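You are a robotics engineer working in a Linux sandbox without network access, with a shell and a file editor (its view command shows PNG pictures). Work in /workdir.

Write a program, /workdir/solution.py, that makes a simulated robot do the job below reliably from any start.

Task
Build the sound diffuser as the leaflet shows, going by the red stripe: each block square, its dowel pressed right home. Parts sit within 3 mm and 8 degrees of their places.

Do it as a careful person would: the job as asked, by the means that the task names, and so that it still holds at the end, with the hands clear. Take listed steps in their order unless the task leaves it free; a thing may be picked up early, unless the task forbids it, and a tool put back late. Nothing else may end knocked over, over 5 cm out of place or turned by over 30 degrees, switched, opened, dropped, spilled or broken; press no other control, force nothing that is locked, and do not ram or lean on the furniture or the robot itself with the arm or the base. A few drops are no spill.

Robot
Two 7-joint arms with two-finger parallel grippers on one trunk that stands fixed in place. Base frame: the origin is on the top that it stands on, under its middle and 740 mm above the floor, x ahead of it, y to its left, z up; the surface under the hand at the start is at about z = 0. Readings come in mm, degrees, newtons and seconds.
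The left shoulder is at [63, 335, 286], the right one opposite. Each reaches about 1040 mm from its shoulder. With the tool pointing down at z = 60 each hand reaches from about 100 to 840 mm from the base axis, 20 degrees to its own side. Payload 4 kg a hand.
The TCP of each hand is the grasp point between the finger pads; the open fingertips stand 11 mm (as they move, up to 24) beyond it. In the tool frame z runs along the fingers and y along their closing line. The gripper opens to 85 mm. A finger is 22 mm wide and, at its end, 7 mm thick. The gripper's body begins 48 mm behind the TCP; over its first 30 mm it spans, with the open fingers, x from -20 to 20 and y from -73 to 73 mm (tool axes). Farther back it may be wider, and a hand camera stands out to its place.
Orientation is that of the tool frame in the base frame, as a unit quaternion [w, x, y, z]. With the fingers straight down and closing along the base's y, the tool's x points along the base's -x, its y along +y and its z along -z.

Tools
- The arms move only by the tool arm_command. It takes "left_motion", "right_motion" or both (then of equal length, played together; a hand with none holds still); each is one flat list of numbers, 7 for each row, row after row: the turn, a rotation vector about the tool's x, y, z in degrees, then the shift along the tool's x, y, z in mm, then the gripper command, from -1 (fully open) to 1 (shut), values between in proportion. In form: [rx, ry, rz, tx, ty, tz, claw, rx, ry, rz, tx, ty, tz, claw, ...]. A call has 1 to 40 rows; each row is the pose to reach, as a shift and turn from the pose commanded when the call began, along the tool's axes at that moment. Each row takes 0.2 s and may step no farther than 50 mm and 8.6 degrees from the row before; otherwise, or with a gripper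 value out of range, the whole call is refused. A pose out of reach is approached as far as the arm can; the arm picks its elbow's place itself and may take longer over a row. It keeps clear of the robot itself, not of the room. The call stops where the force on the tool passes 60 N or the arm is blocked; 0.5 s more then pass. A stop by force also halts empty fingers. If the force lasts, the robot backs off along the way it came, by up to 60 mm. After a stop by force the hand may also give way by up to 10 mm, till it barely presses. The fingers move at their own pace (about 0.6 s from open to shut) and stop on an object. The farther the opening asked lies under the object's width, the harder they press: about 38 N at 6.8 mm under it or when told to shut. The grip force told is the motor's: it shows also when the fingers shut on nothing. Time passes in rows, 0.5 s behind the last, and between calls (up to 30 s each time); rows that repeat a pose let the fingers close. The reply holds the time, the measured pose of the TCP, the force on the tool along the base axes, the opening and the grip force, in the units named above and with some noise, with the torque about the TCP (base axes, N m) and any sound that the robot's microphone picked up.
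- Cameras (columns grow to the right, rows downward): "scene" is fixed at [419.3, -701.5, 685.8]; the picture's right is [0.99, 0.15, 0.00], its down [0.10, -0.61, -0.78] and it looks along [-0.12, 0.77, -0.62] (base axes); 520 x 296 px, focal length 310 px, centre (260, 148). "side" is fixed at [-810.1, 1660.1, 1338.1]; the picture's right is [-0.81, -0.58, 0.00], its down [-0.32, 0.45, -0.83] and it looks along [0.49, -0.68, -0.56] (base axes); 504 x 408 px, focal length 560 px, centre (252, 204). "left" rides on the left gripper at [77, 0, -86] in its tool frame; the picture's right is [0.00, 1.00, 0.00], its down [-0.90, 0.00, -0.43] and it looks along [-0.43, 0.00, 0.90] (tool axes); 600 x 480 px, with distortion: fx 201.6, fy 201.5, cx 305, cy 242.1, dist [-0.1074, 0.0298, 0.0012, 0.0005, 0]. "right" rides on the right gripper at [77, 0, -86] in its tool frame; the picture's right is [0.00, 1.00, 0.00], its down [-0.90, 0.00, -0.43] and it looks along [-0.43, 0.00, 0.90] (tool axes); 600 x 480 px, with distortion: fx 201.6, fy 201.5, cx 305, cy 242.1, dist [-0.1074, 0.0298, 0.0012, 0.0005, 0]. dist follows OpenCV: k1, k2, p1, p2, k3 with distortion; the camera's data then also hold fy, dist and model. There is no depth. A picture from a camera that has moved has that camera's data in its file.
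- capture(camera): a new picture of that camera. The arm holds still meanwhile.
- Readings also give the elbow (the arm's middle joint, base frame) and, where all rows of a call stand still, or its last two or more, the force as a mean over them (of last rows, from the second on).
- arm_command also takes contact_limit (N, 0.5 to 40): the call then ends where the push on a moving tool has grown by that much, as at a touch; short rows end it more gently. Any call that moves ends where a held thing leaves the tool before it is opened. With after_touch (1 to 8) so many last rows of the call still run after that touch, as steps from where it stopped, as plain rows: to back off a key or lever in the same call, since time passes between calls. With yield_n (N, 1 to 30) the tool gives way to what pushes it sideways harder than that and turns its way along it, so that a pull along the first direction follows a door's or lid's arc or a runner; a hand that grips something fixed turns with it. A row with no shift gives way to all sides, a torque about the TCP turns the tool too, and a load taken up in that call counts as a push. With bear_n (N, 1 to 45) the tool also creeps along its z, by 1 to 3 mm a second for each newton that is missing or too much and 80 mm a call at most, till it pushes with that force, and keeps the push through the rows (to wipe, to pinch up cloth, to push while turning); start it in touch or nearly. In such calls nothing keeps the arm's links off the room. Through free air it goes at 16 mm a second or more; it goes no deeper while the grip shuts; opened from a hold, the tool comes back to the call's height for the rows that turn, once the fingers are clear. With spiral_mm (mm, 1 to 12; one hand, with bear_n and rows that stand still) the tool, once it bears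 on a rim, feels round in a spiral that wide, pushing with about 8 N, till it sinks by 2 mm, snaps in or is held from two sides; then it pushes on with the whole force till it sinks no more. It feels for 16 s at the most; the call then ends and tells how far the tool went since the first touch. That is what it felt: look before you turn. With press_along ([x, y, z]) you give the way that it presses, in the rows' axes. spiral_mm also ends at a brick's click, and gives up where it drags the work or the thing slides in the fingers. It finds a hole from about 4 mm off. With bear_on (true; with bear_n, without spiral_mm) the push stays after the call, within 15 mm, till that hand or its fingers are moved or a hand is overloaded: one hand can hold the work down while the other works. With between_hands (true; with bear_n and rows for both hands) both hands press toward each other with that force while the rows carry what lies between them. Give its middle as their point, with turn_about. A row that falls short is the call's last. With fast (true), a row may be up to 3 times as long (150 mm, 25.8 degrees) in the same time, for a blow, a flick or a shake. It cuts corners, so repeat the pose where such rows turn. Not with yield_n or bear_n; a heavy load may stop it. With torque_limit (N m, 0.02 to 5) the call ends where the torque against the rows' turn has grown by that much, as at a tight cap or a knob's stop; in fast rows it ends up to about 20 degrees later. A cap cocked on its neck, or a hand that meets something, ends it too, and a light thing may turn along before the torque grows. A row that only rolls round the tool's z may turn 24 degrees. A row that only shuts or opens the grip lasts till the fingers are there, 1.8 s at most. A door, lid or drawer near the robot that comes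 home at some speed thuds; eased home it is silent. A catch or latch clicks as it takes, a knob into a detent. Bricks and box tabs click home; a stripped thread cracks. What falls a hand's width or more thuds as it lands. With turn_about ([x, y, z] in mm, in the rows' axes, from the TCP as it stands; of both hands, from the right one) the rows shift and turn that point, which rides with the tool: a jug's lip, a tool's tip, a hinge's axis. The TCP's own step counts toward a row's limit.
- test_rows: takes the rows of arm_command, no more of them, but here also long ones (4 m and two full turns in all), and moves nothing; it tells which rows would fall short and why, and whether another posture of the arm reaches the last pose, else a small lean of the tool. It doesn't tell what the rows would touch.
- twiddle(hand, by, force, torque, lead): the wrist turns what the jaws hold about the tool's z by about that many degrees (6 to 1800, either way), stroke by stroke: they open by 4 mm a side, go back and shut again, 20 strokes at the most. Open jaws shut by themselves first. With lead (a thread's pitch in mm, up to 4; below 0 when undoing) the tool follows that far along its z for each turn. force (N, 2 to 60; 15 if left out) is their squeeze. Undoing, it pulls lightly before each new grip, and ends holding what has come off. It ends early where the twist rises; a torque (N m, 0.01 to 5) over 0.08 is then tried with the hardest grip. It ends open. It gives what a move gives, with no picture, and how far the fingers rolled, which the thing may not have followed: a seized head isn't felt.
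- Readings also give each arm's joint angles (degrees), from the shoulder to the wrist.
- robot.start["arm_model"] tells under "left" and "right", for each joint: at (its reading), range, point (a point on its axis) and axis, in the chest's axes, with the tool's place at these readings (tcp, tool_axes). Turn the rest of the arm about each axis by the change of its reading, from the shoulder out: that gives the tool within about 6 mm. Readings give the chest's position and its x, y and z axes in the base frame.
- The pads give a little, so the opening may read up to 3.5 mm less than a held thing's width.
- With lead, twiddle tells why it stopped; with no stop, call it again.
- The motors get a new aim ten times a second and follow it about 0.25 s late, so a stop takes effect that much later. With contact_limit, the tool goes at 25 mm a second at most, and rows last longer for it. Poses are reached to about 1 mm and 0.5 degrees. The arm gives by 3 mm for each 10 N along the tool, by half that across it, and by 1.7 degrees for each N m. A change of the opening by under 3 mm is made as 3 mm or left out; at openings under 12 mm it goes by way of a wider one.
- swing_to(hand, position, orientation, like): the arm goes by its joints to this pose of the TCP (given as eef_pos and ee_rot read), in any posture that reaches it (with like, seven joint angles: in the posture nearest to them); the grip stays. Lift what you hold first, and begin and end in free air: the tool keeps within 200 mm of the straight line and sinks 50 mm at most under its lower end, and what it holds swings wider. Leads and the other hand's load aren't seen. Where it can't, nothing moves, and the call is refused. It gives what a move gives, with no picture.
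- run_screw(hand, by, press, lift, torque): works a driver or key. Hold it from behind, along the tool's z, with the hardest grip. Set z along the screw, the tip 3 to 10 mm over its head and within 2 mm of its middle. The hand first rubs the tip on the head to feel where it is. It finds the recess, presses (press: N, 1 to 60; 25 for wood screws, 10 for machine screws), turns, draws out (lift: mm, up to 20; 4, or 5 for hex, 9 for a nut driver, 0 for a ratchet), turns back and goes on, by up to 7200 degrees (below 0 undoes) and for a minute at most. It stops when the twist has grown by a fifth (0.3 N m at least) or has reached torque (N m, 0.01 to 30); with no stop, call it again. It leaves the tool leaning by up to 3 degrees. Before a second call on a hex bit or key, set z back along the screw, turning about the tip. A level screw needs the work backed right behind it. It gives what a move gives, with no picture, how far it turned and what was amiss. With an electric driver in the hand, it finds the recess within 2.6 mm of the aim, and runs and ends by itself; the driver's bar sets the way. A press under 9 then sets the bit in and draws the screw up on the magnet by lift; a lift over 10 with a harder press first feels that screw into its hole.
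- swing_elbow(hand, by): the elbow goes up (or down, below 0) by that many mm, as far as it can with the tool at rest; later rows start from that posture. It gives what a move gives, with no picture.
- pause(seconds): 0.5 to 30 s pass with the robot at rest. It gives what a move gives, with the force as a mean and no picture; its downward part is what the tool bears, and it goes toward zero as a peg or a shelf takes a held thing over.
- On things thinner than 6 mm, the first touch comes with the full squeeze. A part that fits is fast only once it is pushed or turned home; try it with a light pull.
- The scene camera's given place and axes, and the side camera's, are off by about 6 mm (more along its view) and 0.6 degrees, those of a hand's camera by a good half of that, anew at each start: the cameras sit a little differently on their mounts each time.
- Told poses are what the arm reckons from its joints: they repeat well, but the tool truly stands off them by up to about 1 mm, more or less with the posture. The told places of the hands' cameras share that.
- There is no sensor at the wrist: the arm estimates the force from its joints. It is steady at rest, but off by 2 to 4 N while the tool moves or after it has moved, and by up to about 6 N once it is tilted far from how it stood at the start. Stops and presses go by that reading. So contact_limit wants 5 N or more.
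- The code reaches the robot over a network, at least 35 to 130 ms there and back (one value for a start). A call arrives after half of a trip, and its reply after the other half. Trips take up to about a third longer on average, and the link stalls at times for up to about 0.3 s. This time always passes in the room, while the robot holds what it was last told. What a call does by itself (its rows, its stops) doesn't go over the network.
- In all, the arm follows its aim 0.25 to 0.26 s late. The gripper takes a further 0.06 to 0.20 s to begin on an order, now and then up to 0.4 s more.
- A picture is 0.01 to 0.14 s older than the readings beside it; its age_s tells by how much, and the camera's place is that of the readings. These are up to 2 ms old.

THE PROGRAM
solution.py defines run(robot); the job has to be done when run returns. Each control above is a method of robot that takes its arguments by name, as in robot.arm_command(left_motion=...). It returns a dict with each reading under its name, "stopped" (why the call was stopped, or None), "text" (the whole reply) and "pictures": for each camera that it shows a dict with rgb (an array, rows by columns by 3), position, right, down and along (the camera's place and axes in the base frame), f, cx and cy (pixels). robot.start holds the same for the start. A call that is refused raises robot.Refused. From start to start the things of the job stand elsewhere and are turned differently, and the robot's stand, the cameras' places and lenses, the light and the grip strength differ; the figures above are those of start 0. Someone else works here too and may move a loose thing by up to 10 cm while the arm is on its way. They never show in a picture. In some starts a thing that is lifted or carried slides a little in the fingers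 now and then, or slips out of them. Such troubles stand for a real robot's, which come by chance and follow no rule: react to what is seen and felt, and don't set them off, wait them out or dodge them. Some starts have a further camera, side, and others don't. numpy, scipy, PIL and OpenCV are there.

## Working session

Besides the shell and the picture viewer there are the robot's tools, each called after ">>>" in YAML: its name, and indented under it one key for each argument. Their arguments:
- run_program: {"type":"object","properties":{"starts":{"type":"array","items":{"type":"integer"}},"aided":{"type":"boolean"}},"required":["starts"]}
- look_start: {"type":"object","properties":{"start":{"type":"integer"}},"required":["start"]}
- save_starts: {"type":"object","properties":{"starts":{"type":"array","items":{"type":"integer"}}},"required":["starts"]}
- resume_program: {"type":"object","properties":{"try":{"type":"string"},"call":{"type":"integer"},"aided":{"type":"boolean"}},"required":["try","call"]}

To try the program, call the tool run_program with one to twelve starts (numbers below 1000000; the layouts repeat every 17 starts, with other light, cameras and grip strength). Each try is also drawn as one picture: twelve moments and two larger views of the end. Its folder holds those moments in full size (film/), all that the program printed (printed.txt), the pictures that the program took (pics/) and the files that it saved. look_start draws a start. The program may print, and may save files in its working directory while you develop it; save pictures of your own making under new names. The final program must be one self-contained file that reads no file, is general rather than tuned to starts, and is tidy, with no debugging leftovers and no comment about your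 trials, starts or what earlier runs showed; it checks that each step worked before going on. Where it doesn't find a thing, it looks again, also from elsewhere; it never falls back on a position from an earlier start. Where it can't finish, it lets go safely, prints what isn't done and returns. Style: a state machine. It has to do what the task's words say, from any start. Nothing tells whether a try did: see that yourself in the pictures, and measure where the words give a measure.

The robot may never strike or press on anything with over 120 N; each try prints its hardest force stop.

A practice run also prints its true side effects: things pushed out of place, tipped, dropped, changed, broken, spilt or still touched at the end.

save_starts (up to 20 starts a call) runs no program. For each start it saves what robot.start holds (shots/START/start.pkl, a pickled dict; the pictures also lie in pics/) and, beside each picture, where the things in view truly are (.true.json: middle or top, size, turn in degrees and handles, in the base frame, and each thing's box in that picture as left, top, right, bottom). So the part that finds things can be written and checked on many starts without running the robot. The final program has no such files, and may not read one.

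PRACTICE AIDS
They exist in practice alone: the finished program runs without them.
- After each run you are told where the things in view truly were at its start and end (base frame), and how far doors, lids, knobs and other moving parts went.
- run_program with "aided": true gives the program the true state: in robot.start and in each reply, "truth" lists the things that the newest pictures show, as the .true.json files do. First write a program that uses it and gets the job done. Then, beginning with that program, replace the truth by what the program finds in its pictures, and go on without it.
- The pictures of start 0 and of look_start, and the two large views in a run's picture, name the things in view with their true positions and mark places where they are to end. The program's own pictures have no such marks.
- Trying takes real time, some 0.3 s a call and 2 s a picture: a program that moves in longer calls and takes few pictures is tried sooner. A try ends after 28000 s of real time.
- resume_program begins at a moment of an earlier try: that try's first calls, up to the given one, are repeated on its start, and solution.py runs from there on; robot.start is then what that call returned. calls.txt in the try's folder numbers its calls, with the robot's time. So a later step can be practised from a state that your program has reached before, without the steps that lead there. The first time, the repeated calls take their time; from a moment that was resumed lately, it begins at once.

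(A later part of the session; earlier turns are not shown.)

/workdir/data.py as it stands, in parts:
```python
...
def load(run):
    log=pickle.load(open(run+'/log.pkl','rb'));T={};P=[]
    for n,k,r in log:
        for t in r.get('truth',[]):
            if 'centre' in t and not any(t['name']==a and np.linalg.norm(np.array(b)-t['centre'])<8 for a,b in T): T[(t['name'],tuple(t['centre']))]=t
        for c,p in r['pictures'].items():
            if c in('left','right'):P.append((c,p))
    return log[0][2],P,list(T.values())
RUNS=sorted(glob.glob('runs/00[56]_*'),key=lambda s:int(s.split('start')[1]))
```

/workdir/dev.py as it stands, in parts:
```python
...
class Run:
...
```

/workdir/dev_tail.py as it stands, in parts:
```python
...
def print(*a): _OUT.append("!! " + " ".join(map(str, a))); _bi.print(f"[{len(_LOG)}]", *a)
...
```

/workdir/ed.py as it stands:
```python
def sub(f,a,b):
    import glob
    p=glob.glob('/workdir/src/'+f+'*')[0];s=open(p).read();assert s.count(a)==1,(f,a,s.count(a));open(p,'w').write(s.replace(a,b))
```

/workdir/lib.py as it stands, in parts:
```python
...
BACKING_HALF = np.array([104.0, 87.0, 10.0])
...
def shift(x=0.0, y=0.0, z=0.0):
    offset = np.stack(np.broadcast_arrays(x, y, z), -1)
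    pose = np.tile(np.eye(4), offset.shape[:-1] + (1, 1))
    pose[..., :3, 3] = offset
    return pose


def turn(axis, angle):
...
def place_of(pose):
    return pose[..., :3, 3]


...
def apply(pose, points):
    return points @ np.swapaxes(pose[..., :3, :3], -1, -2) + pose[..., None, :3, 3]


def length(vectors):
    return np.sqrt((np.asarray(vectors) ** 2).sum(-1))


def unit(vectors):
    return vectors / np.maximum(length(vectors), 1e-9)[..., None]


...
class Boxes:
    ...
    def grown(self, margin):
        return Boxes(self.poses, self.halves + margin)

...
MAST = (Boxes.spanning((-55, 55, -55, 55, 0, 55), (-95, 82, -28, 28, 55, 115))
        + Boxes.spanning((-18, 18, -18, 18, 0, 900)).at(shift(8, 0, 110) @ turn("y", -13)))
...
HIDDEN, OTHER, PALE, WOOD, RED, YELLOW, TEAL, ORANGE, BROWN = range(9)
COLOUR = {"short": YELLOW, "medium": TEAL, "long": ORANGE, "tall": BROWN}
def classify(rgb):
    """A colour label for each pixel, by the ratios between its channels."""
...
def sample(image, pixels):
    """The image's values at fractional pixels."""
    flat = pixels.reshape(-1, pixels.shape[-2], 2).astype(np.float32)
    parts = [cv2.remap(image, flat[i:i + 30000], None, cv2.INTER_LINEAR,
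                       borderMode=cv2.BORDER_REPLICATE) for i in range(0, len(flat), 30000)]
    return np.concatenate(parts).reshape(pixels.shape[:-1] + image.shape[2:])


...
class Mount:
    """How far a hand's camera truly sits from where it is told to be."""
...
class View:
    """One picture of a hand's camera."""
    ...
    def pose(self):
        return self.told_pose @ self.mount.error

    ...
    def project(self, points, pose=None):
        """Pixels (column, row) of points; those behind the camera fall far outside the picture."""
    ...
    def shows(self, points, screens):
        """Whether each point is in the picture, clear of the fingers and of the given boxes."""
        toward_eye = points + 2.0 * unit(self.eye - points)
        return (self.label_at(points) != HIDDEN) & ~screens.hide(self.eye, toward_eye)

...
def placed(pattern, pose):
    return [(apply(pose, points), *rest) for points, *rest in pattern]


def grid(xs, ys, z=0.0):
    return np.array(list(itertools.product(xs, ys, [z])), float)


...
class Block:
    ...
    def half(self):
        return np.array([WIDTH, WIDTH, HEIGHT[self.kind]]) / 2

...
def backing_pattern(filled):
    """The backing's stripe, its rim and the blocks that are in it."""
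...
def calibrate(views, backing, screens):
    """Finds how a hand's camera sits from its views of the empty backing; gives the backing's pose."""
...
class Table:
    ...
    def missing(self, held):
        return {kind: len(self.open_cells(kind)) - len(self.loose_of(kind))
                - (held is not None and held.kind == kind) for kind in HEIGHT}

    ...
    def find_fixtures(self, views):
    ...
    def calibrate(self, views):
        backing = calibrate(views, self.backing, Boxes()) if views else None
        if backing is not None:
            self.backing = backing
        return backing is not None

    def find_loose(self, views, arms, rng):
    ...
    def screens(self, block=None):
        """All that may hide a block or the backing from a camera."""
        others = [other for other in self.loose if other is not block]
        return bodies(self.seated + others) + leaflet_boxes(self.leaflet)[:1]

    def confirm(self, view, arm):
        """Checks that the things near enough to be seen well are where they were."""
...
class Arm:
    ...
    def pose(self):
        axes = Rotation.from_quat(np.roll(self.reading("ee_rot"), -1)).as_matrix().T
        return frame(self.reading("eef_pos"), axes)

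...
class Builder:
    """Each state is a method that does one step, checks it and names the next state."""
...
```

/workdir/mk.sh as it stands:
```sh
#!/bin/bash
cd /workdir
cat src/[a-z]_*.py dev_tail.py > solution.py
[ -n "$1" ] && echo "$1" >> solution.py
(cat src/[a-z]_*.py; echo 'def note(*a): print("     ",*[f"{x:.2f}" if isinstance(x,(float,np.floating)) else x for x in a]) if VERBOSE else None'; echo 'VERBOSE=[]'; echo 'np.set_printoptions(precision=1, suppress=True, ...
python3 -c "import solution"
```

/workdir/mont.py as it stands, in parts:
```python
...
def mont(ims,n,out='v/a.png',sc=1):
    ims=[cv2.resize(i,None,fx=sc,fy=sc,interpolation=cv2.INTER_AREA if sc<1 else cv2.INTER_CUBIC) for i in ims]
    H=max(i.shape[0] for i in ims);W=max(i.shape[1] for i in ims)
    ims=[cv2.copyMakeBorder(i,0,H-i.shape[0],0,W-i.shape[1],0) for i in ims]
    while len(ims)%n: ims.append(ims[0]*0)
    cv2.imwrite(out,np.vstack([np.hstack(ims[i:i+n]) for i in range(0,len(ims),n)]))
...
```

```bash
cd /workdir && ls runs && sed -n '/== choose/,$p' runs/007_start6/trace.txt | cut -c1-190 | head -120
```

```text
002_start0
003_start0
004_start0
005_start1
005_start2
006_start10
006_start11
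006_start12
006_start13
006_start14
006_start15
006_start3
006_start4
006_start5
006_start7
006_start8
006_start9
007_start4
007_start6
== choose t=111 #54
JOB short [ 79.1 163.7  27.9] axis[ 0. -0.  1.] right cost 2.2 phi 0 cam 0.0 lean 1 open 62.0 -> (0, 0)
== approach t=111 #54
   #55 swing r  [80.3, 161.7, 111.7] F[1.2, -0.4, -0.5] o85.2 2.6  
   #56 arm_c r  [80.2, 161.8, 111.7] F[1.1, -0.2, -0.3] o62.0   
   #58 pic right
      close short 0.92 0.91 [-0.5 -0.8 -0.3 -1.   0.8  0.9]
== grip t=129 #58
   #59 arm_c r {'contact_limit': 8.0} [79.6, 163.5, 91.5] F[0.1, 0.8, 0.7] o62.0    err[-0.2  0.5  0.1] 0.13
   #60 arm_c r {'contact_limit': 8.0} [80.1, 162.5, 41.4] F[0.1, 0.5, -1.2] o62.0    err[ 0.5 -0.5 -0. ] 0.13
   #61 arm_c r  [80.1, 162.5, 41.4] F[0.2, 0.8, -1.4] o40.0   
   #62 arm_c r {'contact_limit': 15} [80.0, 162.8, 77.3] F[0.1, 1.2, -2.4] o40.0    err[-0.1  0.3 -0.1] 0.11
   #64 pic right
      grip 0.92 0.92 0.93 0.93 [ 0.3 -0.  -1.   0.2 -0.4 -0.2] [ 0.3 -0.  -0.9  0.2 -0.5 -0.3]
== carry t=139 #64
   #65 swing r  [151.0, 64.8, 149.2] F[0.4, 0.2, -1.9] o40.0 0.8  
   #66 swing r  [183.8, -47.9, 94.7] F[0.2, 1.1, -1.3] o40.0 1.8  
== align t=142 #66
   #68 pic right
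      grip 0.92 0.92 0.94 0.94 [-0.1 -0.1 -0.1  0.2 -0.3 -0.2] [-0.1 -0.1 -0.1  0.2 -0.3 -0.2]
      backing 0.93 [(6, 6), (19, 19)] [254.6 -73.1  20. ] -53.25
   #69 arm_c r {'contact_limit': 8.0} [184.1, -47.8, 94.5] F[0.7, 0.8, -0.9] o40.0    err[ 0.4  0.2 -0.1] 0.28
   #70 arm_c r {'contact_limit': 8.0} [183.2, -48.2, 71.1] F[0.3, -0.3, -0.4] o40.0    err[-0.5 -0.2  0.2] 0.43
   #72 pic right
      grip 0.92 0.92 0.95 0.95 [-0.  -0.   0.   0.1  0.  -0. ] [-0.  -0.   0.   0.   0.  -0.1]
      backing 0.83 [(4, 4), (18, 18)] [254.5 -73.1  19.9] -53.23
   #73 arm_c r {'contact_limit': 8.0} [183.2, -48.1, 71.1] F[-0.1, 0.3, -1.4] o40.0    err[-0.5 -0.  -0.1] 0.58
== insert t=149 #73
   #74 arm_c r {'contact_limit': 8.0} [184.3, -47.9, 70.1] F[-0.7, 1.3, -1.3] o40.0    err[0.6 0.2 0. ] 0.29
   #75 arm_c r {'contact_limit': 8.0} [183.3, -48.2, 67.8] F[0.0, 0.6, -0.3] o40.0    err[-0.4 -0.1 -0. ] 0.27
   #76 arm_c r {'contact_limit': 8.0} [184.3, -48.4, 65.5] F[-0.5, 0.2, -1.2] o40.0    err[ 0.6 -0.3 -0.3] 0.27
   #77 arm_c r {'contact_limit': 22.0} [183.6, -48.5, 59.5] F[0.3, 0.4, -0.8] o40.0   stopped in row 11 (right hand): the force on the tool changed by as much as was asked; the commanded pos
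   #78 arm_c r {'contact_limit': 15} [183.6, -48.1, 96.1] F[0.8, 0.0, -1.8] o40.0    err[0.  0.4 0.6] 0.11
== align t=157 #78
   #80 pic right
      grip 0.92 0.92 0.95 0.95 [ 0.1 -0.   0.   0.  -0.1  0. ] [ 0.  -0.   0.  -0.1 -0.1 -0. ]
      backing 0.92 [(6, 6), (18, 18)] [254.4 -72.8  20. ] -53.37
   #81 arm_c r {'contact_limit': 8.0} [183.4, -47.5, 95.8] F[0.5, -0.1, -1.6] o40.0    err[-0.2  0.  -0.2] 0.27
   #82 arm_c r {'contact_limit': 8.0} [184.0, -47.4, 70.8] F[1.7, 0.3, -1.2] o40.0    err[ 0.4  0.1 -0.1] 0.17
   #84 pic right
      grip 0.92 0.92 0.96 0.96 [-0.1 -0.   0.  -0.   0.1  0. ] [-0.1 -0.   0.1 -0.   0.1  0. ]
      backing 0.82 [(2, 2), (18, 18)] [254.3 -72.8  19.8] -53.34
   #85 arm_c r {'contact_limit': 8.0} [183.9, -47.4, 70.9] F[1.3, 0.4, -1.0] o40.0    err[0.3 0.3 0. ] 0.14
== insert t=163 #85
   #86 arm_c r {'contact_limit': 8.0} [182.9, -48.3, 69.8] F[1.2, 1.4, -1.4] o40.0    err[-0.7 -0.6 -0.1] 0.14
   #87 arm_c r {'contact_limit': 8.0} [183.8, -47.4, 67.6] F[0.6, 1.4, -0.7] o40.0    err[ 0.2  0.3 -0. ] 0.53
   #88 arm_c r {'contact_limit': 8.0} [183.8, -47.3, 66.1] F[0.9, 0.5, -0.2] o40.0    err[0.2 0.4 0.5] 0.24
   #89 arm_c r {'contact_limit': 6} [183.8, -48.7, 59.5] F[1.1, -1.0, -0.9] o40.0   stopped in row 6 (right hand): the force on the tool changed by as much as was asked; the commanded pose n
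   #90 arm_c r {'bear_n': 22.0} [183.5, -48.9, 48.5] F[-1.0, -0.3, 0.9] o40.0  snap stopped in row 4 (right hand): it sank and bears again, or is held from two sides; the commanded pose is n
   #91 arm_c r  [183.5, -48.9, 48.5] F[0.5, 0.6, 0.2] o51.6   
   #92 arm_c r {'contact_limit': 15} [183.8, -48.7, 96.7] F[-0.4, 1.6, -2.8] o51.6    err[0.3 0.2 0.2] 0.00
== check t=175 #92
   #94 pic right
      backing 0.85 [(8, 8), (28, 29)] [254.4 -72.8  19.9] -53.34
      close short 0.91 0.91 [ 1.  -0.1 -1.3 -0.3  0.3  0.4]
== choose t=176 #94
JOB short [ 205.1 -280.6   33.9] axis[-0. -0.  1.] left cost 3.5 phi 15 cam 0.3 lean 14 open 62.0 -> (3, 2)
== approach t=176 #94
   #95 swing r  [279.7, -519.9, 330.6] F[1.1, 1.1, -2.2] o51.6 3.5  
   #96 swing l  [426.9, -69.3, 247.0] F[-0.8, 0.0, 1.2] o85.2 3.1  
   #97 swing l  [203.6, -261.0, 116.9] F[0.1, 0.0, 1.4] o85.2 1.6  
   #98 arm_c l  [204.1, -260.8, 117.8] F[-0.2, -0.1, 1.3] o62.4   
   #100 pic left
      confirm a tall block [ 378.6 -384.1   78.9] 0.76
      close short 0.91 0.95 [-0.4  0.1 -0.5 -0.1  0.1  0.6]
== grip t=197 #100
   #101 arm_c l {'contact_limit': 8.0} [203.9, -266.1, 97.7] F[-1.5, -0.1, 0.7] o62.4    err[-0.1 -0.2 -0.1] 0.27
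   #102 arm_c l {'contact_limit': 8.0} [205.6, -277.4, 49.4] F[-0.2, 0.7, 0.8] o62.4    err[0.8 1.  0.1] 0.42
   #103 arm_c l  [205.5, -278.2, 49.3] F[-0.5, 0.4, 0.3] o40.0   
   #104 arm_c l {'contact_limit': 15} [205.2, -278.2, 85.3] F[0.1, -0.6, -1.1] o40.0    err[-0.3  0.   0. ] 0.00
   #106 pic left
      grip 0.92 0.86 0.90 0.91 [ 0.9  0.2 -0.6  0.1  1.6 -0.1] [ -0.3   0.    6.7   0.  -23.1  -0.2]
== carry t=208 #106
   #107 swing r  [280.0, -519.7, 330.3] F[0.5, 1.4, -2.3] o51.6 3.6  
   #108 swing l  [325.1, -96.6, 116.4] F[-1.1, 0.5, -1.3] o40.0 0.6  
== align t=211 #108
   #110 pic left
      grip 0.88 0.86 0.94 0.94 [-0.  -0.1 -0.1  0.1 -0.9  0.1] [ -0.7  -0.2   9.3   0.1 -32.4   0. ]
      backing 0.91 [(0, 0), (21, 21)] [254.3 -73.4  20. ] -53.48
   #111 arm_c l {'contact_limit': 8.0} [324.7, -97.6, 116.1] F[-0.9, 0.4, -1.2] o40.0    err[ 0.3 -0.  -0.4] 0.32
   #112 arm_c l {'contact_limit': 8.0} [323.9, -97.3, 73.2] F[-0.7, -1.0, 0.8] o40.0    err[-0.5  0.3  0.6] 0.38
   #114 pic left
      grip 0.92 0.86 0.94 0.94 [-0.  -0.1  0.1  0.   0.1  0.1] [ -1.   -0.    7.9   0.1 -26.4   0. ]
      backing 0.89 [(0, 0), (17, 17)] [254.5 -73.7  19.9] -53.53
   #115 arm_c l {'contact_limit': 8.0} [324.9, -98.4, 73.3] F[-0.7, -0.5, 0.2] o40.0    err[ 0.3 -0.4 -0.1] 0.44
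== insert t=218 #115
   #116 arm_c l {'contact_limit': 8.0} [324.4, -97.9, 71.9] F[0.3, -0.8, -0.4] o40.0    err[-0.2  0.1 -0.4] 0.24
   #117 arm_c l {'contact_limit': 8.0} [324.6, -98.0, 69.0] F[0.2, -0.4, 0.4] o40.0    err[ 0.  -0.  -0.4] 0.29
   #118 arm_c l {'contact_limit': 8.0} [325.1, -97.9, 68.2] F[-0.7, 0.1, 0.0] o40.0    err[0.5 0.1 0.8] 0.48
   #119 arm_c l {'contact_limit': 22.0} [324.9, -97.8, 61.4] F[-1.6, 0.2, 1.2] o40.0   stopped in row 12 (left hand): the force on the tool changed by as much as was asked; the commanded pos
   #120 arm_c l {'contact_limit': 15} [324.9, -97.7, 97.8] F[-0.8, -0.3, -0.8] o40.0    err[0.  0.1 0.4] 0.11
== align t=226 #120
   #122 pic left
      grip 0.92 0.92 0.94 0.94 [ 0.   0.  -0.1  0.  -0.1  0.1] [-0.   0.  -0.1  0.  -0.1  0.1]
      backing 0.92 [(2, 2), (20, 20)] [254.5 -73.6  20. ] -53.59
   #123 arm_c l {'contact_limit': 8.0} [324.9, -97.6, 97.6] F[-0.8, -0.3, -0.9] o40.0    err[0.4 0.3 0. ] 0.09
   #124 arm_c l {'contact_limit': 8.0} [324.0, -97.7, 72.5] F[0.0, 0.2, 0.7] o40.0    err[-0.5  0.2 -0. ] 0.33
   #126 pic left
      grip 0.92 0.92 0.94 0.94 [-0.  -0.   0.1  0.1  0.  -0. ] [-0.1 -0.   0.2  0.1  0.  -0. ]
      backing 0.89 [(0, 0), (17, 17)] [254.4 -73.7  19.9] -53.50
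   #127 arm_c l {'contact_limit': 8.0} [324.6, -98.0, 72.5] F[0.4, 0.1, 0.8] o40.0    err[ 0.2 -0.1 -0.2] 0.26
== insert t=233 #127
   #128 arm_c l {'contact_limit': 8.0} [324.3, -98.1, 71.5] F[0.2, 0.4, 0.1] o40.0    err[-0.1 -0.2  0. ] 0.28
   #129 arm_c l {'contact_limit': 8.0} [324.7, -98.1, 69.5] F[-0.8, -0.3, 1.2] o40.0    err[ 0.3 -0.2  0.2] 0.26
   #130 arm_c l {'contact_limit': 8.0} [323.7, -97.3, 67.0] F[-1.8, -0.5, 0.9] o40.0    err[-0.7  0.6 -0.3] 0.57
   #131 arm_c l {'contact_limit': 6} [323.8, -97.2, 60.5] F[-2.0, -0.2, 1.9] o40.0   stopped in row 6 (left hand): the force on the tool changed by as much as was asked; the commanded pose n
   #132 arm_c l {'bear_n': 22.0} [323.7, -96.1, 49.1] F[-0.4, 0.1, 1.4] o40.0  snap stopped in row 4 (left hand): it sank and bears again, or is held from two sides; the commanded pose is no
   #133 arm_c l  [323.6, -96.4, 49.1] F[-0.2, -1.0, 0.7] o51.6   
   #134 arm_c l {'contact_limit': 15} [323.4, -96.2, 97.2] F[-0.4, -1.2, -0.8] o51.6    err[-0.2  0.2  0.1] 0.27
== check t=245 #134
   #136 pic left
      backing 0.92 [(4, 4), (20, 20)] [254.4 -73.3  20.1] -53.47
      close short 0.89 0.89 [ 1.1 -0.2 -1.2 -1.2  0.3  0.8]
== choose t=246 #136
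JOB short [ 106.8 -426.9   27.8] axis[ 0. -0.  1.] right cost 6.5 phi 45 cam -0.7 lean 46 open 62.0 -> (1, 1)
== approach t=246 #136
   #137 swing l  [449.9, 77.3, 219.5] F[-0.7, -0.2, 1.1] o51.6 2.5  
   #138 swing l  [280.3, 519.8, 329.9] F[-1.4, -1.0, -0.3] o51.6 2.0  
   #139 swing r  [126.6, -486.1, 91.1] F[1.5, 1.7, 0.6] o51.6 1.3  
   #140 arm_c r  [126.7, -486.2, 91.1] F[1.3, 1.9, 0.6] o61.6   
```

```bash
cd /workdir && cat data.py t_v3.py mont.py; ls; ls shots | head -30
```

```text
import pickle,glob,numpy as np
def load(run):
    log=pickle.load(open(run+'/log.pkl','rb'));T={};P=[]
    for n,k,r in log:
        for t in r.get('truth',[]):
            if 'centre' in t and not any(t['name']==a and np.linalg.norm(np.array(b)-t['centre'])<8 for a,b in T): T[(t['name'],tuple(t['centre']))]=t
        for c,p in r['pictures'].items():
            if c in('left','right'):P.append((c,p))
    return log[0][2],P,list(T.values())
RUNS=sorted(glob.glob('runs/00[56]_*'),key=lambda s:int(s.split('start')[1]))
from lib import *
from data import *
from mont import mont
PAL=np.array([(0,0,0),(70,70,70),(170,170,170),(150,200,230),(0,0,255),(0,255,255),(160,160,0),(0,128,255),(90,20,120)],np.uint8)
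if __name__=='__main__':
  ims=[]
  for run,pt in (('runs/006_start13',(375,-280,80)),('runs/006_start3',(299,-400,20))):
    st,P,T=load(run);n=0
    for c,p in P:
        v=View(p,Mount(),85,MAST);u=v.project(np.array([pt],float))[0].astype(int)
        if 60<u[0]<540 and 60<u[1]<400 and c=='right' and n<4:
            n+=1
            for im in (p['rgb'][...,::-1],PAL[v.labels]): ims.append(cv2.resize(im[u[1]-60:u[1]+60,u[0]-60:u[0]+60],None,fx=3,fy=3,interpolation=cv2.INTER_NEAREST))
            print(v.rgb[u[1],u[0]])
  mont(ims,4)
import cv2,numpy as np,sys
def mont(ims,n,out='v/a.png',sc=1):
    ims=[cv2.resize(i,None,fx=sc,fy=sc,interpolation=cv2.INTER_AREA if sc<1 else cv2.INTER_CUBIC) for i in ims]
    H=max(i.shape[0] for i in ims);W=max(i.shape[1] for i in ims)
    ims=[cv2.copyMakeBorder(i,0,H-i.shape[0],0,W-i.shape[1],0) for i in ims]
    while len(ims)%n: ims.append(ims[0]*0)
    cv2.imwrite(out,np.vstack([np.hstack(ims[i:i+n]) for i in range(0,len(ims),n)]))
if __name__=='__main__':
    mont([cv2.imread(f) for f in sys.argv[3:]],int(sys.argv[1]),sc=float(sys.argv[2]))
collect_tail.py
data.py
dev.py
dev_tail.py
ed.py
layouts.pkl
lib.py
lib0.py
lib1.py
m1.py
m2.py
m3.py
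m4.py
mk.sh
mlib.py
mont.py
pa.txt
pb.txt
pics
probe_head.py
runs
shots
solution.py
src
start0
summ.py
t1.py
t9.py
t9b.py
t_ground.py
t_plan.py
t_v2.py
t_v3.py
t_vis.py
tables.pkl
v
0
1
10
11
12
13
14
15
16
17
18
19
2
3
4
5
6
7
8
9
```

```bash
cd /workdir && cat t_v2.py t_plan.py; python3 -c "
from data import *
st,P,T=load(RUNS[0]);print(len(P));print(T[0]);print([t['name'] for t in T])"; cat shots/0/pics/*right*.true.json | head -c 900
```

```text
from lib import *
from data import *
import time
VERBOSE.append(1)
for run in ['runs/006_start11','runs/006_start13']:
    st,P,T=load(run)
    class R: start=st
    b=Builder(R);M={a.side:a.mount for a in b.arms};t0=time.time()
    V=[View(p,M[c],85,MAST) for c,p in P];t=b.table
    print(t.find_fixtures(V),[t.calibrate([v for v in V if v.mount is m]) for m in M.values()])
    t.find_loose(V,b.arms,b.rng);print(t.missing(None),time.time()-t0)
    for v in V: t.confirm(v,b.arms[0])
import os;os.environ['OMP_NUM_THREADS']=os.environ['OPENBLAS_NUM_THREADS']='1'
from lib1 import *
import time,pickle,sys
np.set_printoptions(precision=0,suppress=True,linewidth=200)
L=pickle.load(open('tables.pkl','rb'));rng=np.random.default_rng(0)
def setq(a,q,o=None):
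    a.link.readings[a.side+'_joint angles']=q
    if o: a.link.readings[a.side+'_opening']=o
for n,(run,(st,b,l,bl,g,sp)) in enumerate(L.items()):
    if sys.argv[1] in 'ab':
        if n%2!='ab'.index(sys.argv[1]): continue
    elif run.split('start')[1] not in sys.argv[1:]: continue
    class R: start=st
    link=Link(R);arms=[Arm(link,h) for h in('left','right')]
    t=Table(b,l,[Block(*k) for k in bl if k[1][0,3]<700],[],g,sp);P=Planner(t,arms);t0=time.time()
    for a in arms:setq(a,a.rest)
    print('==',run);s=''
    for kind in HEIGHT:
      for _ in range(6):
        if not [k for k in t.loose if k.kind==kind]:break
        j=P.next_seating(kind) or P.next_shifting(kind)
        if not j: print('   STUCK',[(k.kind,place_of(k.pose),100*k.pose[:3,2]) for k in t.loose if k.kind==kind]);t.loose=[k for k in t.loose if k.kind!=kind];break
        a=j.arm;setq(P.other(a),P.other(a).rest);setq(a,a.joints,j.opening)
        r1=P.space(a).route(a.joints,j.joints,a.shape,rng);T1=swing_time(a.joints,j.joints)
        tool=j.block.pose@j.grip;q=a.kinematics.follow(a.kinematics.follow(j.joints[None],tool[None]),(shift(z=45)@tool)[None])[0]
        t.loose.remove(j.block);a.held=j.block;a.grip=j.grip;setq(a,q,40)
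        r2=P.space(a).route(q,j.placing.joints,a.shape,rng);a.held=None;setq(a,j.placing.joints,52)
        n1,n2=[None if r is None else len(r) for r in(r1,r2)]
        s+=f' {a.side[0]}{j.cost:.0f}'
        if j.cost>9 or not n1 or not n2 or not j.placing.cell:
            print('  ',j.block.kind,place_of(j.block.pose),100*j.block.pose[:3,2],a.side,f'cost {j.cost:.1f}/{j.placing.cost:.1f} phi {np.degrees(np.arccos(-j.grip[2,2])):.0f} cam {j.grip[2,0]:.1f} lean {np.degrees(np.arccos(-tool[2,2])):.0f} open {j.opening}',j.placing.cell or place_of(j.placing.goal),n1,n2,f'{T1:.0f}s {swing_time(q,j.placing.joints):.0f}s',j.joints)
        if j.placing.cell:t.filled.append(j.placing.cell)
        else: j.block.pose=j.placing.goal;j.block.times_shifted+=1;t.loose.append(j.block)
    print('  ',s,f'{time.time()-t0:.0f}s',flush=True)
12
{'name': 'diffuser backing', 'centre': [312.0, -171.0, 10.0], 'size': [208.0, 174.0, 20.0], 'yaw': 14.0, 'tilt': 0, 'foot_top_z': [0.0, 20.0]}
['diffuser backing', 'long block', 'tall block', 'short block', 'medium block', 'short block', 'medium block', 'long block', 'short block', 'tall block', 'long block', 'diffuser leaflet', 'block rack', 'block stand', 'pink synthesizer lead', 'yellow synthesizer lead', 'pink mini jack plug', 'small lead board', 'yellow mini jack plug', 'pink mini jack plug', 'red mini jack plug', 'red synthesizer lead', 'red mini jack plug', 'yellow mini jack plug']
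{"time_s": 0.0, "things": [{"name": "diffuser backing", "centre": [306.0, 173.0, 10.0], "size": [208.0, 174.0, 20.0], "yaw": -80.0, "tilt": 0, "foot_top_z": [0.0, 20.0], "box": [307, 90, 431, 209]}, {"name": "long block", "centre": [290.0, 420.0, 59.0], "size": [40.0, 40.0, 103.0], "yaw": -90.0, "tilt": 0, "foot_top_z": [7.0, 110.0], "box": [480, 135, 571, 166]}, {"name": "tall block", "centre": [375.0, 470.0, 74.0], "size": [40.0, 40.0, 133.0], "yaw": -90.0, "tilt": 0, "foot_top_z": [7.0, 140.0], "box": [493, 186, 596, 224]}, {"name": "short block", "centre": [124.0, 477.0, 22.0], "size": [40.0, 40.0, 43.0], "yaw": 89.0, "tilt": 0, "foot_top_z": [0.0, 43.0], "box": [560, -58, 705, 48]}, {"name": "medium block", "centre": [205.0, 370.0, 44.0], "size": [40.0, 40.0, 73.0], "yaw": -90.0, "tilt": 0, "foot_top_z": [7.0, 80.0], "box": [470, 66, 548, 112]}, {"name": "short block", "centre": [10
```

```bash
cd /workdir && ./mk.sh && cat > t_tables.py <<'E'
import os;os.environ['OMP_NUM_THREADS']=os.environ['OPENBLAS_NUM_THREADS']='1'
from lib import *
from data import *
import time,sys
from multiprocessing import Pool
def do(run):
    st,P,T=load(run)
    class R: start=st
    b=Builder(R);M={a.side:a.mount for a in b.arms};t0=time.time()
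    V=[View(p,M[c],85,MAST+b.arms[0].kinematics.column+b.arms[1].kinematics.column) for c,p in P];t=b.table
    ok=t.find_fixtures(V),[t.calibrate([v for v in V if v.mount is m]) for m in M.values()]
    t.find_loose(V,b.arms,b.rng)
    err=[]
    for k in t.loose:
        c=place_of(k.pose@shift(z=-6.5));err.append(min(length(c-x['centre']) for x in T if x['name']==k.kind+' block'))
    msg=f"{run} {ok} {sum(t.missing(None).values())} {np.sort(err)[::-1][:3]} {time.time()-t0:.0f}s"
    for v in V:
        try: t.confirm(v,b.arms[0])
        except Hindered as e: msg+=' '+str(e)
    S=[]
    allb=t.screens()
    for v in V:
        for k in t.loose:
            for ax in range(3):
                for s in(-1,1):
                    n=s*k.pose[:3,ax];p=np.random.uniform(-1,1,(12,3))*(k.half-6);p[:,ax]=s*k.half[ax]
                    if ax==2 and s==-1: continue
                    p=apply(k.pose,p);d=length(v.eye-p[0])
                    if unit(v.eye-p[0])@n<0.3 or d>520: continue
                    ok=v.shows(p,t.screens(k).grown(4.))
                    S+=[(COLOUR[k.kind],*c,n[2]) for c in sample(v.rgb,v.project(p)[None])[0][ok]]
        def add(lab,p):
            ok=v.shows(p,allb.grown(6.))&(length(v.eye-p)<520)&(unit(v.eye-p)[:,2]>0.4)
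            S.extend((lab,*c,1) for c in sample(v.rgb,v.project(p)[None])[0][ok])
        pat=placed(backing_pattern([]),t.backing);add(RED,pat[0][0]);add(WOOD,pat[1][0])
        for x in T:
            if x['name'] in('block rack','block stand'):
                add(WOOD,apply(shift(*x['centre'][:2],20)@turn('z',x['yaw']),np.random.uniform(-1,1,(40,3))*(np.array(x['size'])/2-8)*[1,1,0]))
        x,y,_=BACKING_HALF+12;add(PALE,apply(t.backing,np.r_[grid((-x,x),np.linspace(-y,y,5)),grid(np.linspace(-x,x,5),(-y,y))]))
    return run,({k:v for k,v in st.items() if k!='pictures'},t.backing,t.leaflet,[(k.kind,k.pose) for k in t.loose],t.ground,t.spots),np.array(S),msg
if __name__=='__main__':
    out=Pool(2).map(do,RUNS)
    for o in out: print(o[3])
    pickle.dump({o[0]:o[1] for o in out},open('tables2.pkl','wb'));pickle.dump({o[0]:o[2] for o in out},open('samples.pkl','wb'))
E
time python3 t_tables.py
```

```text
runs/005_start1 (True, [True, True]) 0 [3.4 3.1 1.8] 3s
runs/005_start2 (True, [True, True]) 0 [2.8 2.1 1.8] 3s
runs/006_start3 (True, [True, True]) 0 [2.9 2.5 2.5] 3s the backing is not where it was the backing is not where it was
runs/006_start4 (True, [True, True]) 0 [8.2 1.8 1.7] 3s
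runs/006_start5 (True, [True, True]) 0 [3.9 3.5 2.7] 4s
runs/006_start7 (True, [True, True]) 0 [2.4 2.3 2.2] 3s the backing is not where it was the backing is not where it was
runs/006_start8 (True, [True, True]) 0 [4.6 1.7 1.6] 3s
runs/006_start9 (True, [True, True]) 1 [1.6 1.2 1.2] 3s
runs/006_start10 (True, [True, True]) 0 [2.5 2.  1.8] 3s
runs/006_start11 (True, [True, True]) 0 [1.6 1.3 1.3] 3s
runs/006_start12 (True, [True, True]) 0 [2.  1.7 1.5] 3s
runs/006_start13 (True, [True, True]) 1 [2.8 2.5 2.1] 3s
runs/006_start14 (True, [True, True]) 0 [1.8 1.7 1.4] 3s
runs/006_start15 (True, [True, True]) 0 [1.8 1.4 1.3] 3s
real	0m27.869s
user	0m45.678s
sys	0m2.659s
```

```bash
cd /workdir && python3 -c "import matplotlib; print(matplotlib.__version__)"; cat > t_col.py <<'E'
from lib import *
import pickle
from mont import mont
S=pickle.load(open('samples.pkl','rb'));A=np.concatenate(list(S.values()))
PAL=np.array([(0,0,0),(70,70,70),(170,170,170),(150,200,230),(0,0,255),(0,255,255),(160,160,0),(0,128,255),(220,60,220)],np.uint8)
names='HIDDEN OTHER PALE WOOD RED YELLOW TEAL ORANGE BROWN'.split()
def conf(A):
    L=classify(A[:,1:4])
    for l in range(2,9): print(f'{names[l]:7}',(A[:,0]==l).sum(),np.bincount(L[A[:,0]==l],minlength=9)[1:]*100./(A[:,0]==l).sum())
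conf(A)
for r,a in S.items():
    L=classify(a[:,1:4]);print(r,np.array([100*np.mean(L[a[:,0]==l]==l) for l in range(2,9)]),np.median(a[a[:,0]==PALE,1:4],0),np.median(a[a[:,0]==WOOD,1:4],0))
r,g,b=np.log(A[:,1:4]+4).T;w,y=r-g,g-b
def plot(x,y,x0,x1,y0,y1,dx,dy):
    im=np.zeros((560,560,3),np.uint8)
    for v in np.arange(x0,x1,dx): u=int((v-x0)/(x1-x0)*560);cv2.line(im,(u,0),(u,560),(50,50,50));cv2.putText(im,f'{v:.1f}',(u,555),0,.35,(255,255,255))
    for v in np.arange(y0,y1,dy): u=560-int((v-y0)/(y1-y0)*560);cv2.line(im,(0,u),(560,u),(50,50,50));cv2.putText(im,f'{v:.1f}',(0,u),0,.35,(255,255,255))
    o=np.random.permutation(len(x));u=np.clip((x[o]-x0)/(x1-x0)*560,0,559).astype(int);v=np.clip(560-(y[o]-y0)/(y1-y0)*560,0,559).astype(int)
    im[v,u]=PAL[A[o,0].astype(int)];return im
mont([plot(w,y,-.2,1.4,-.2,1.4,.2,.2),plot(r,w,3.4,5.6,-.2,1.4,.2,.2),plot(r,w-y,3.4,5.6,-.6,.8,.2,.1)],3)
E
python3 t_col.py
```

```text
PALE    2143 [ 0.  97.2  1.9  0.   0.   0.   0.2  0.7]
WOOD    8256 [ 0.   2.5 97.3  0.   0.   0.   0.   0.1]
RED     1037 [  0.   0.   0. 100.   0.   0.   0.   0.]
YELLOW  4512 [ 0.   0.   0.6  0.  99.2  0.   0.   0.1]
TEAL    4358 [ 0.   2.5  0.2  0.   0.  97.3  0.   0. ]
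ORANGE  5677 [ 0.   0.6  0.9  0.   0.   0.  97.7  0.8]
BROWN   2279 [ 0.4  1.8  2.5  0.   0.   0.   0.  95.3]
runs/005_start1 [ 87.5  99.1 100.   96.3  98.2  96.1  98.3] [146.7 140.2 137.6] [233.2 190.2 142.3]
runs/005_start2 [ 96.6 100.  100.   99.7  98.   99.   93.9] [137.4 134.6 127.8] [225.4 175.8 124.6]
runs/006_start3 [ 98.8  86.1 100.  100.   94.3  91.3  89.1] [144.9 145.7 132.5] [246.8 201.6 145.4]
runs/006_start4 [ 96.9 100.  100.   99.3  97.9  99.2  99.1] [119.9 121.  115.7] [197.6 153.8 107.7]
runs/006_start5 [ 98.3 100.  100.  100.   99.3  99.8  96.7] [104.  105.3 107. ] [178.8 142.  105.9]
runs/006_start7 [100.   89.2 100.  100.   97.5  98.2  98.6] [162.4 163.8 159.4] [253.1 207.1 151.9]
runs/006_start8 [ 89.5 100.  100.  100.   98.6  95.6  93.2] [131.9 132.  127.9] [217.9 170.1 120.9]
runs/006_start9 [100.  100.  100.  100.   99.4  99.5  93.2] [142.5 151.4 151. ] [216.7 178.7 133.9]
runs/006_start10 [ 99.3  99.8 100.  100.   93.4  98.8 100. ] [130.9 130.9 128.1] [222.9 172.6 126. ]
runs/006_start11 [100.   99.3 100.  100.   99.4  99.2 100. ] [148.7 142.4 136.6] [238.1 186.6 136.3]
runs/006_start12 [100.   96.9 100.   96.  100.   98.9  98.4] [132.6 135.5 131. ] [228.4 185.5 138.2]
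runs/006_start13 [ 95.   98.3 100.  100.   99.2  98.3  88.5] [121.  125.6 121.1] [202.1 163.5 114.5]
runs/006_start14 [100.   99.8 100.  100.   97.9  97.6  98.3] [136.9 133.  124.6] [221.9 170.6 119.8]
runs/006_start15 [ 99.3  94.5 100.   99.5  90.7  98.6  83.2] [156.7 158.7 152.7] [251.8 205.1 151. ]Traceback (most recent call last):
  File "<string>", line 1, in <module>
    import matplotlib; print(matplotlib.__version__)
    ^^^^^^^^^^^^^^^^^
ModuleNotFoundError: No module named 'matplotlib'
```

View /workdir/v/a.png

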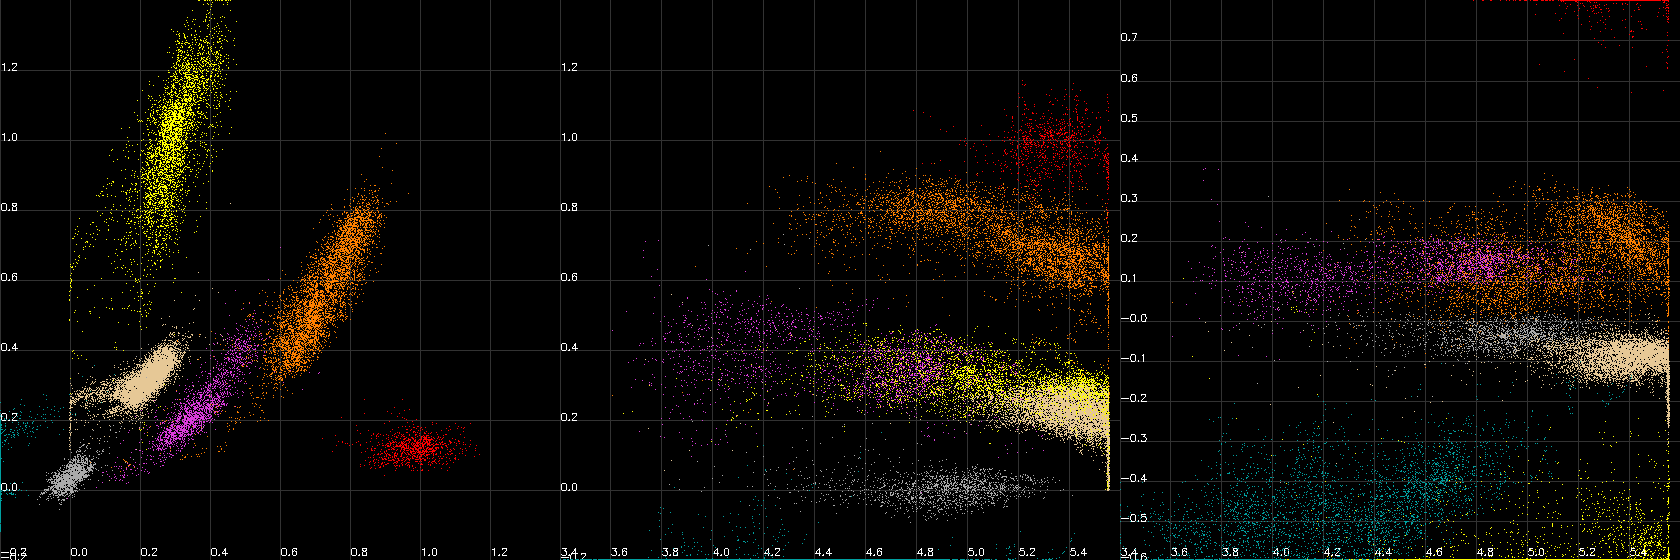

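```bash
cd /workdir && python3 - <<'E'
from ed import sub
sub('d_','''    warm, yellow = red - green, green - blue
    rules''','''    warm, yellow = red - green, green - blue
    grey = (np.abs(warm) < 0.12) & (np.abs(yellow) < 0.15) & (green > 4.3) & (green < 5.4)
    glaring = rgb[..., 0] > 245
    if grey.any():
        warm = warm - ~glaring * np.median(warm[grey])
        yellow = yellow - ~glaring * (np.median(yellow[grey]) - 0.035)
    rules''')
sub('d_','''(BROWN, (warm > 0.17) & (warm > yellow + 0.03) & (red < 5.3)),
             (WOOD, (yellow > 0.17) & (warm + yellow > 0.3)),''','''(BROWN, (warm > 0.12) & (warm > yellow + np.minimum((red - 4.5) / 4, 0.03)) & (red < 5.3)),
             (WOOD, np.where(glaring, yellow > 0.08, (yellow > 0.17) & (warm + yellow > 0.3))),''')
sub('d_','''"""A colour label for each pixel, by the ratios between its channels."""''','''"""A colour label for each pixel, by the ratios between its channels less the picture's cast."""''')
sub('d_','(TEAL, (warm < -0.16)','(TEAL, (warm < -0.12)')
E
./mk.sh; python3 t_tables.py; python3 - <<'E'
from lib import *
from data import *
from mont import mont
PAL=np.array([(0,0,0),(70,70,70),(170,170,170),(150,200,230),(0,0,255),(0,255,255),(160,160,0),(0,128,255),(220,60,220)],np.uint8)
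ims=[]
for run,i in (('runs/006_start13',8),('runs/006_start3',8),('runs/006_start7',1)):
    st,P,T=load(run);c,p=P[i];v=View(p,Mount(),85,MAST);ims+=[p['rgb'][:380,:,::-1],PAL[v.labels][:380]]
mont(ims,2)
E
```

```text
runs/005_start1 (True, [True, True]) 0 [3.3 3.1 1.8] 3s
runs/005_start2 (True, [True, True]) 0 [2.8 2.1 1.8] 3s
runs/006_start3 (True, [True, True]) 0 [2.9 2.5 2.5] 4s
runs/006_start4 (True, [True, True]) 0 [3.4 1.7 1.7] 3s
runs/006_start5 (True, [True, True]) 0 [3.5 3.  2.7] 4s
runs/006_start7 (True, [True, True]) 0 [3.5 2.4 2.2] 3s
runs/006_start8 (True, [True, True]) 0 [4.8 1.7 1.6] 3s
runs/006_start9 (True, [True, True]) 1 [1.6 1.2 1.2] 4s
runs/006_start10 (True, [True, True]) 0 [2.5 2.  1.8] 3s
runs/006_start11 (True, [True, True]) 0 [1.6 1.3 1.3] 3s
runs/006_start12 (True, [True, True]) 0 [2.1 1.7 1.5] 3s
runs/006_start13 (True, [True, True]) 0 [2.8 2.5 2.1] 3s
runs/006_start14 (True, [True, True]) 0 [1.8 1.7 1.5] 3s
runs/006_start15 (True, [True, True]) 0 [1.8 1.4 1.3] 3s
```

View /workdir/v/a.png

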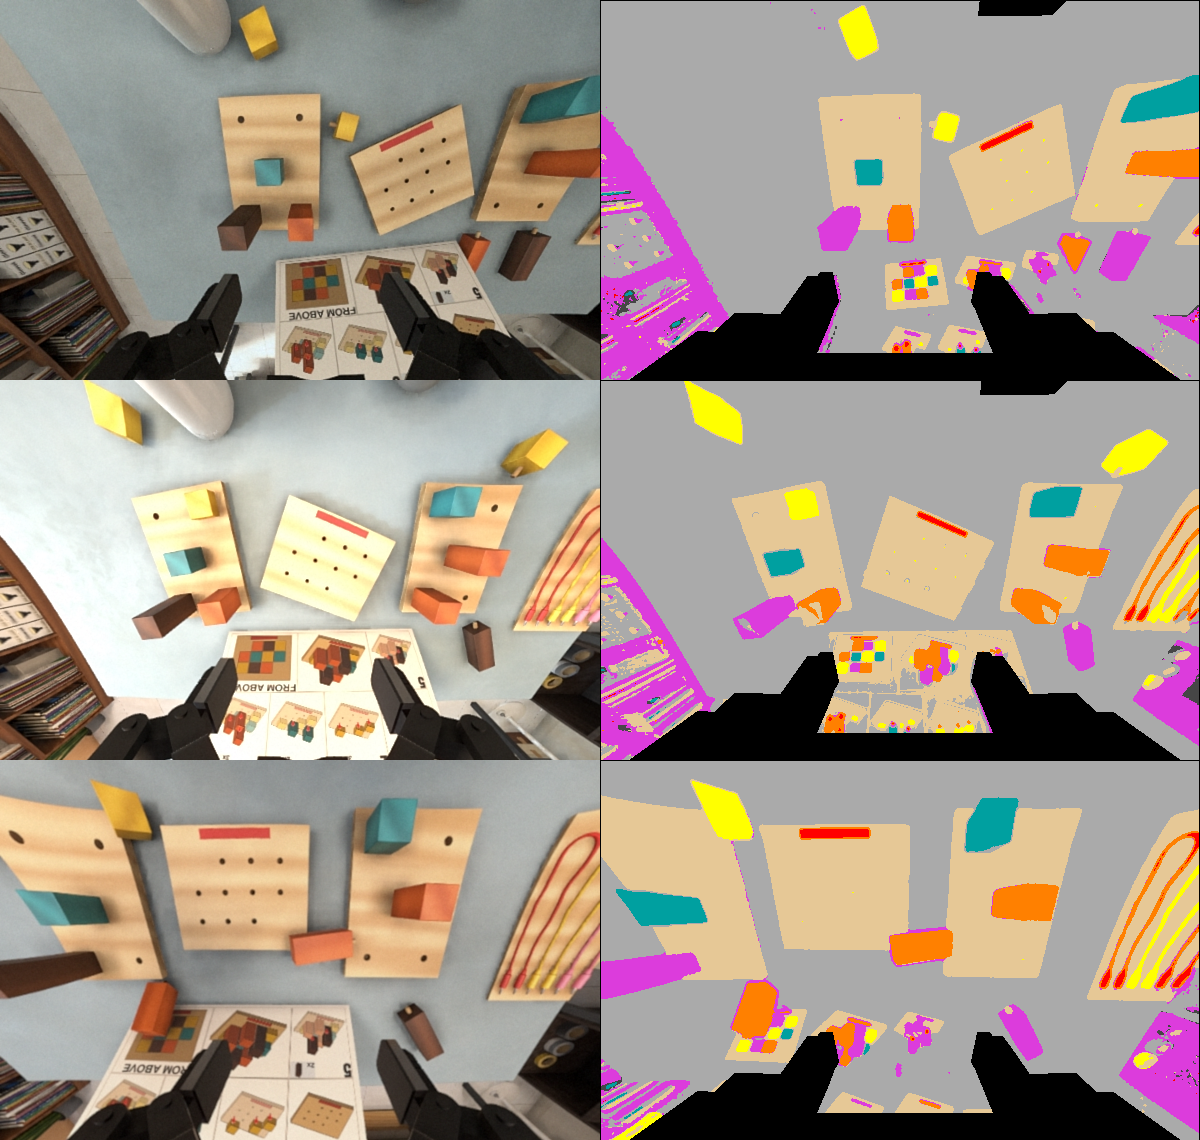

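```bash
cd /workdir && python3 - <<'E'
from lib import *
from data import *
st,P,T=load('runs/006_start3');c,p=P[8];v=View(p,Mount(),85,MAST)
np.set_printoptions(precision=2)
for n,(x,y) in dict(paper=(330,315),paper2=(250,365),paper3=(425,275),or1=(212,232),or2=(448,232),w1=(300,150),w2=(320,215),w3=(285,190),w4=(350,200),w5=(160,160)).items():
    r,g,b=np.log(v.rgb[y,x]+4);print(n,v.rgb[y,x],round(r-g,2),round(g-b,2))
import pickle
A=np.concatenate(list(pickle.load(open('samples.pkl','rb')).values()));A=A[A[:,1]>245]
r,g,b=np.log(A[:,1:4]+4).T;w,y=r-g,g-b
for l in (WOOD,ORANGE,YELLOW):
    k=A[:,0]==l;print(l,k.sum(),'y',np.percentile(y[k],[0,1,5,50,95,99,100]),'w',np.percentile(w[k],[0,1,5,50,95,99,100]),'d',np.percentile((w-y)[k],[0,1,5,50,95,99,100]))
E
```

```text
paper [254.65 254.49 233.39] 0.0 0.09
paper2 [254.76 254.72 250.26] 0.0 0.02
paper3 [163.94 165.09 155.51] -0.01 0.06
or1 [254.27 156.77 102.67] 0.47 0.41
or2 [254.94 152.41  91.28] 0.5 0.5
w1 [254.04 253.1  184.84] 0.0 0.31
w2 [251.86 247.01 174.58] 0.02 0.34
w3 [248.98 245.23 199.62] 0.01 0.2
w4 [254.88 254.69 189.75] 0.0 0.29
w5 [254.93 254.76 200.11] 0.0 0.24
3 1957 y [0.07 0.16 0.22 0.29 0.35 0.37 0.42] w [-0.01  0.    0.01  0.16  0.25  0.28  0.3 ] d [-0.32 -0.26 -0.24 -0.12 -0.07 -0.04 -0.01]
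7 394 y [0.06 0.07 0.18 0.47 0.66 0.78 0.79] w [0.08 0.15 0.32 0.62 0.74 0.8  0.82] d [-0.13 -0.08 -0.01  0.13  0.24  0.26  0.28]
5 614 y [0.47 0.5  0.58 0.85 1.1  1.17 1.25] w [-0.   -0.    0.02  0.21  0.31  0.33  0.35] d [-0.94 -0.91 -0.86 -0.67 -0.46 -0.37 -0.29]
```

```bash
cd /workdir && python3 - <<'E'
from ed import sub
sub('d_','np.where(glaring, yellow > 0.08,','np.where(glaring, yellow > 0.14,')
sub('d_','((warm > yellow + 0.05) | (warm > 0.6))','((warm > yellow + 0.05) | (warm > 0.6) | glaring)')
E
grep -n -A12 -E "== insert" runs/007_start4/trace.txt | grep -E "22.0|35|: 6\}|close|==" | cut -c1-230; grep -E "35.0" runs/007_start*/trace.txt | cut -c1-200; python3 - <<'E'
from dev import *
R=Run('007_start4')
for c,k,r in R.log:
    if 'spiral_mm' in k: print(r['text'][:700]);break
E
```

```text
76:== insert t=150 #65
80-   #69 arm_c l {'contact_limit': 22.0} [231.2, -48.9, 58.5] F[-0.1, 0.6, -3.4] o40.0   stopped in row 12 (left hand): the force on the tool changed by as much as was asked; the commanded pose now l err[-0.3  0.5 19.8] 0.29
83-== check t=160 #71
87-      close short 0.80 0.86 [ 0.9 -0.6 -1.6  1.1  1.  -0.2]
88-== choose t=161 #73
149:== insert t=262 #114
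153-   #118 arm_c r {'contact_limit': 22.0} [292.7, -64.8, 49.0] F[1.2, -2.7, 1.4] o40.0  snap stopped in row 17 (right hand): the force on the tool changed by as much as was asked; the commanded pose now  err[-0.3  0.1 11.5] 0.13
156-== check t=273 #120
159-      close short 0.94 0.94 [ 1.1  0.2 -1.4  0.3 -0.2 -0.1]
160-== choose t=274 #122
190:== insert t=309 #144
192-   #146 arm_c r {'contact_limit': 8.0} [378.9, -122.0, 67.3] F[1.7, -1.3, -1.5] o40.0    err[-0.8  0.2  0.6] 0.28
194-   #148 arm_c r {'contact_limit': 22.0} [379.2, -121.3, 48.4] F[-0.5, -1.0, 0.4] o40.0  snap stopped in row 18 (right hand): the force on the tool changed by as much as was asked; the commanded pose now  err[-0.5  0.9 11.7] 0.
197-== check t=321 #150
200-      close short 0.94 0.94 [ 1.6 -0.4 -1.   0.2  0.4 -0.6]
runs/007_start4/trace.txt:   #76 arm_c l {'contact_limit': 35.0} [233.2, -49.8, 73.9] F[-0.3, 0.1, 0.8] o0.0  snap stopped in row 33 (left hand): the force on the tool changed by as much as was asked;
runs/007_start4/trace.txt:   #82 arm_c l {'contact_limit': 35.0} [234.5, -50.1, 73.8] F[-0.7, 0.6, 1.2] o0.0   stopped in row 32 (left hand): the force on the tool changed by as much as was asked; the
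runs/007_start4/trace.txt:   #88 arm_c l {'contact_limit': 35.0} [235.1, -50.4, 73.9] F[0.4, -0.5, 2.0] o0.0   stopped in row 31 (left hand): the force on the tool changed by as much as was asked; the
runs/007_start4/trace.txt:   #89 arm_c l {'contact_limit': 15} [235.0, -50.5, 109.8] F[1.6, -0.5, -0.6] o0.0    err[-0.1 -0.1 -0.1] 0.00
runs/007_start4/trace.txt:   #90 arm_c l  [235.0, -50.5, 109.6] F[1.6, -0.5, -0.6] o62.0   
```

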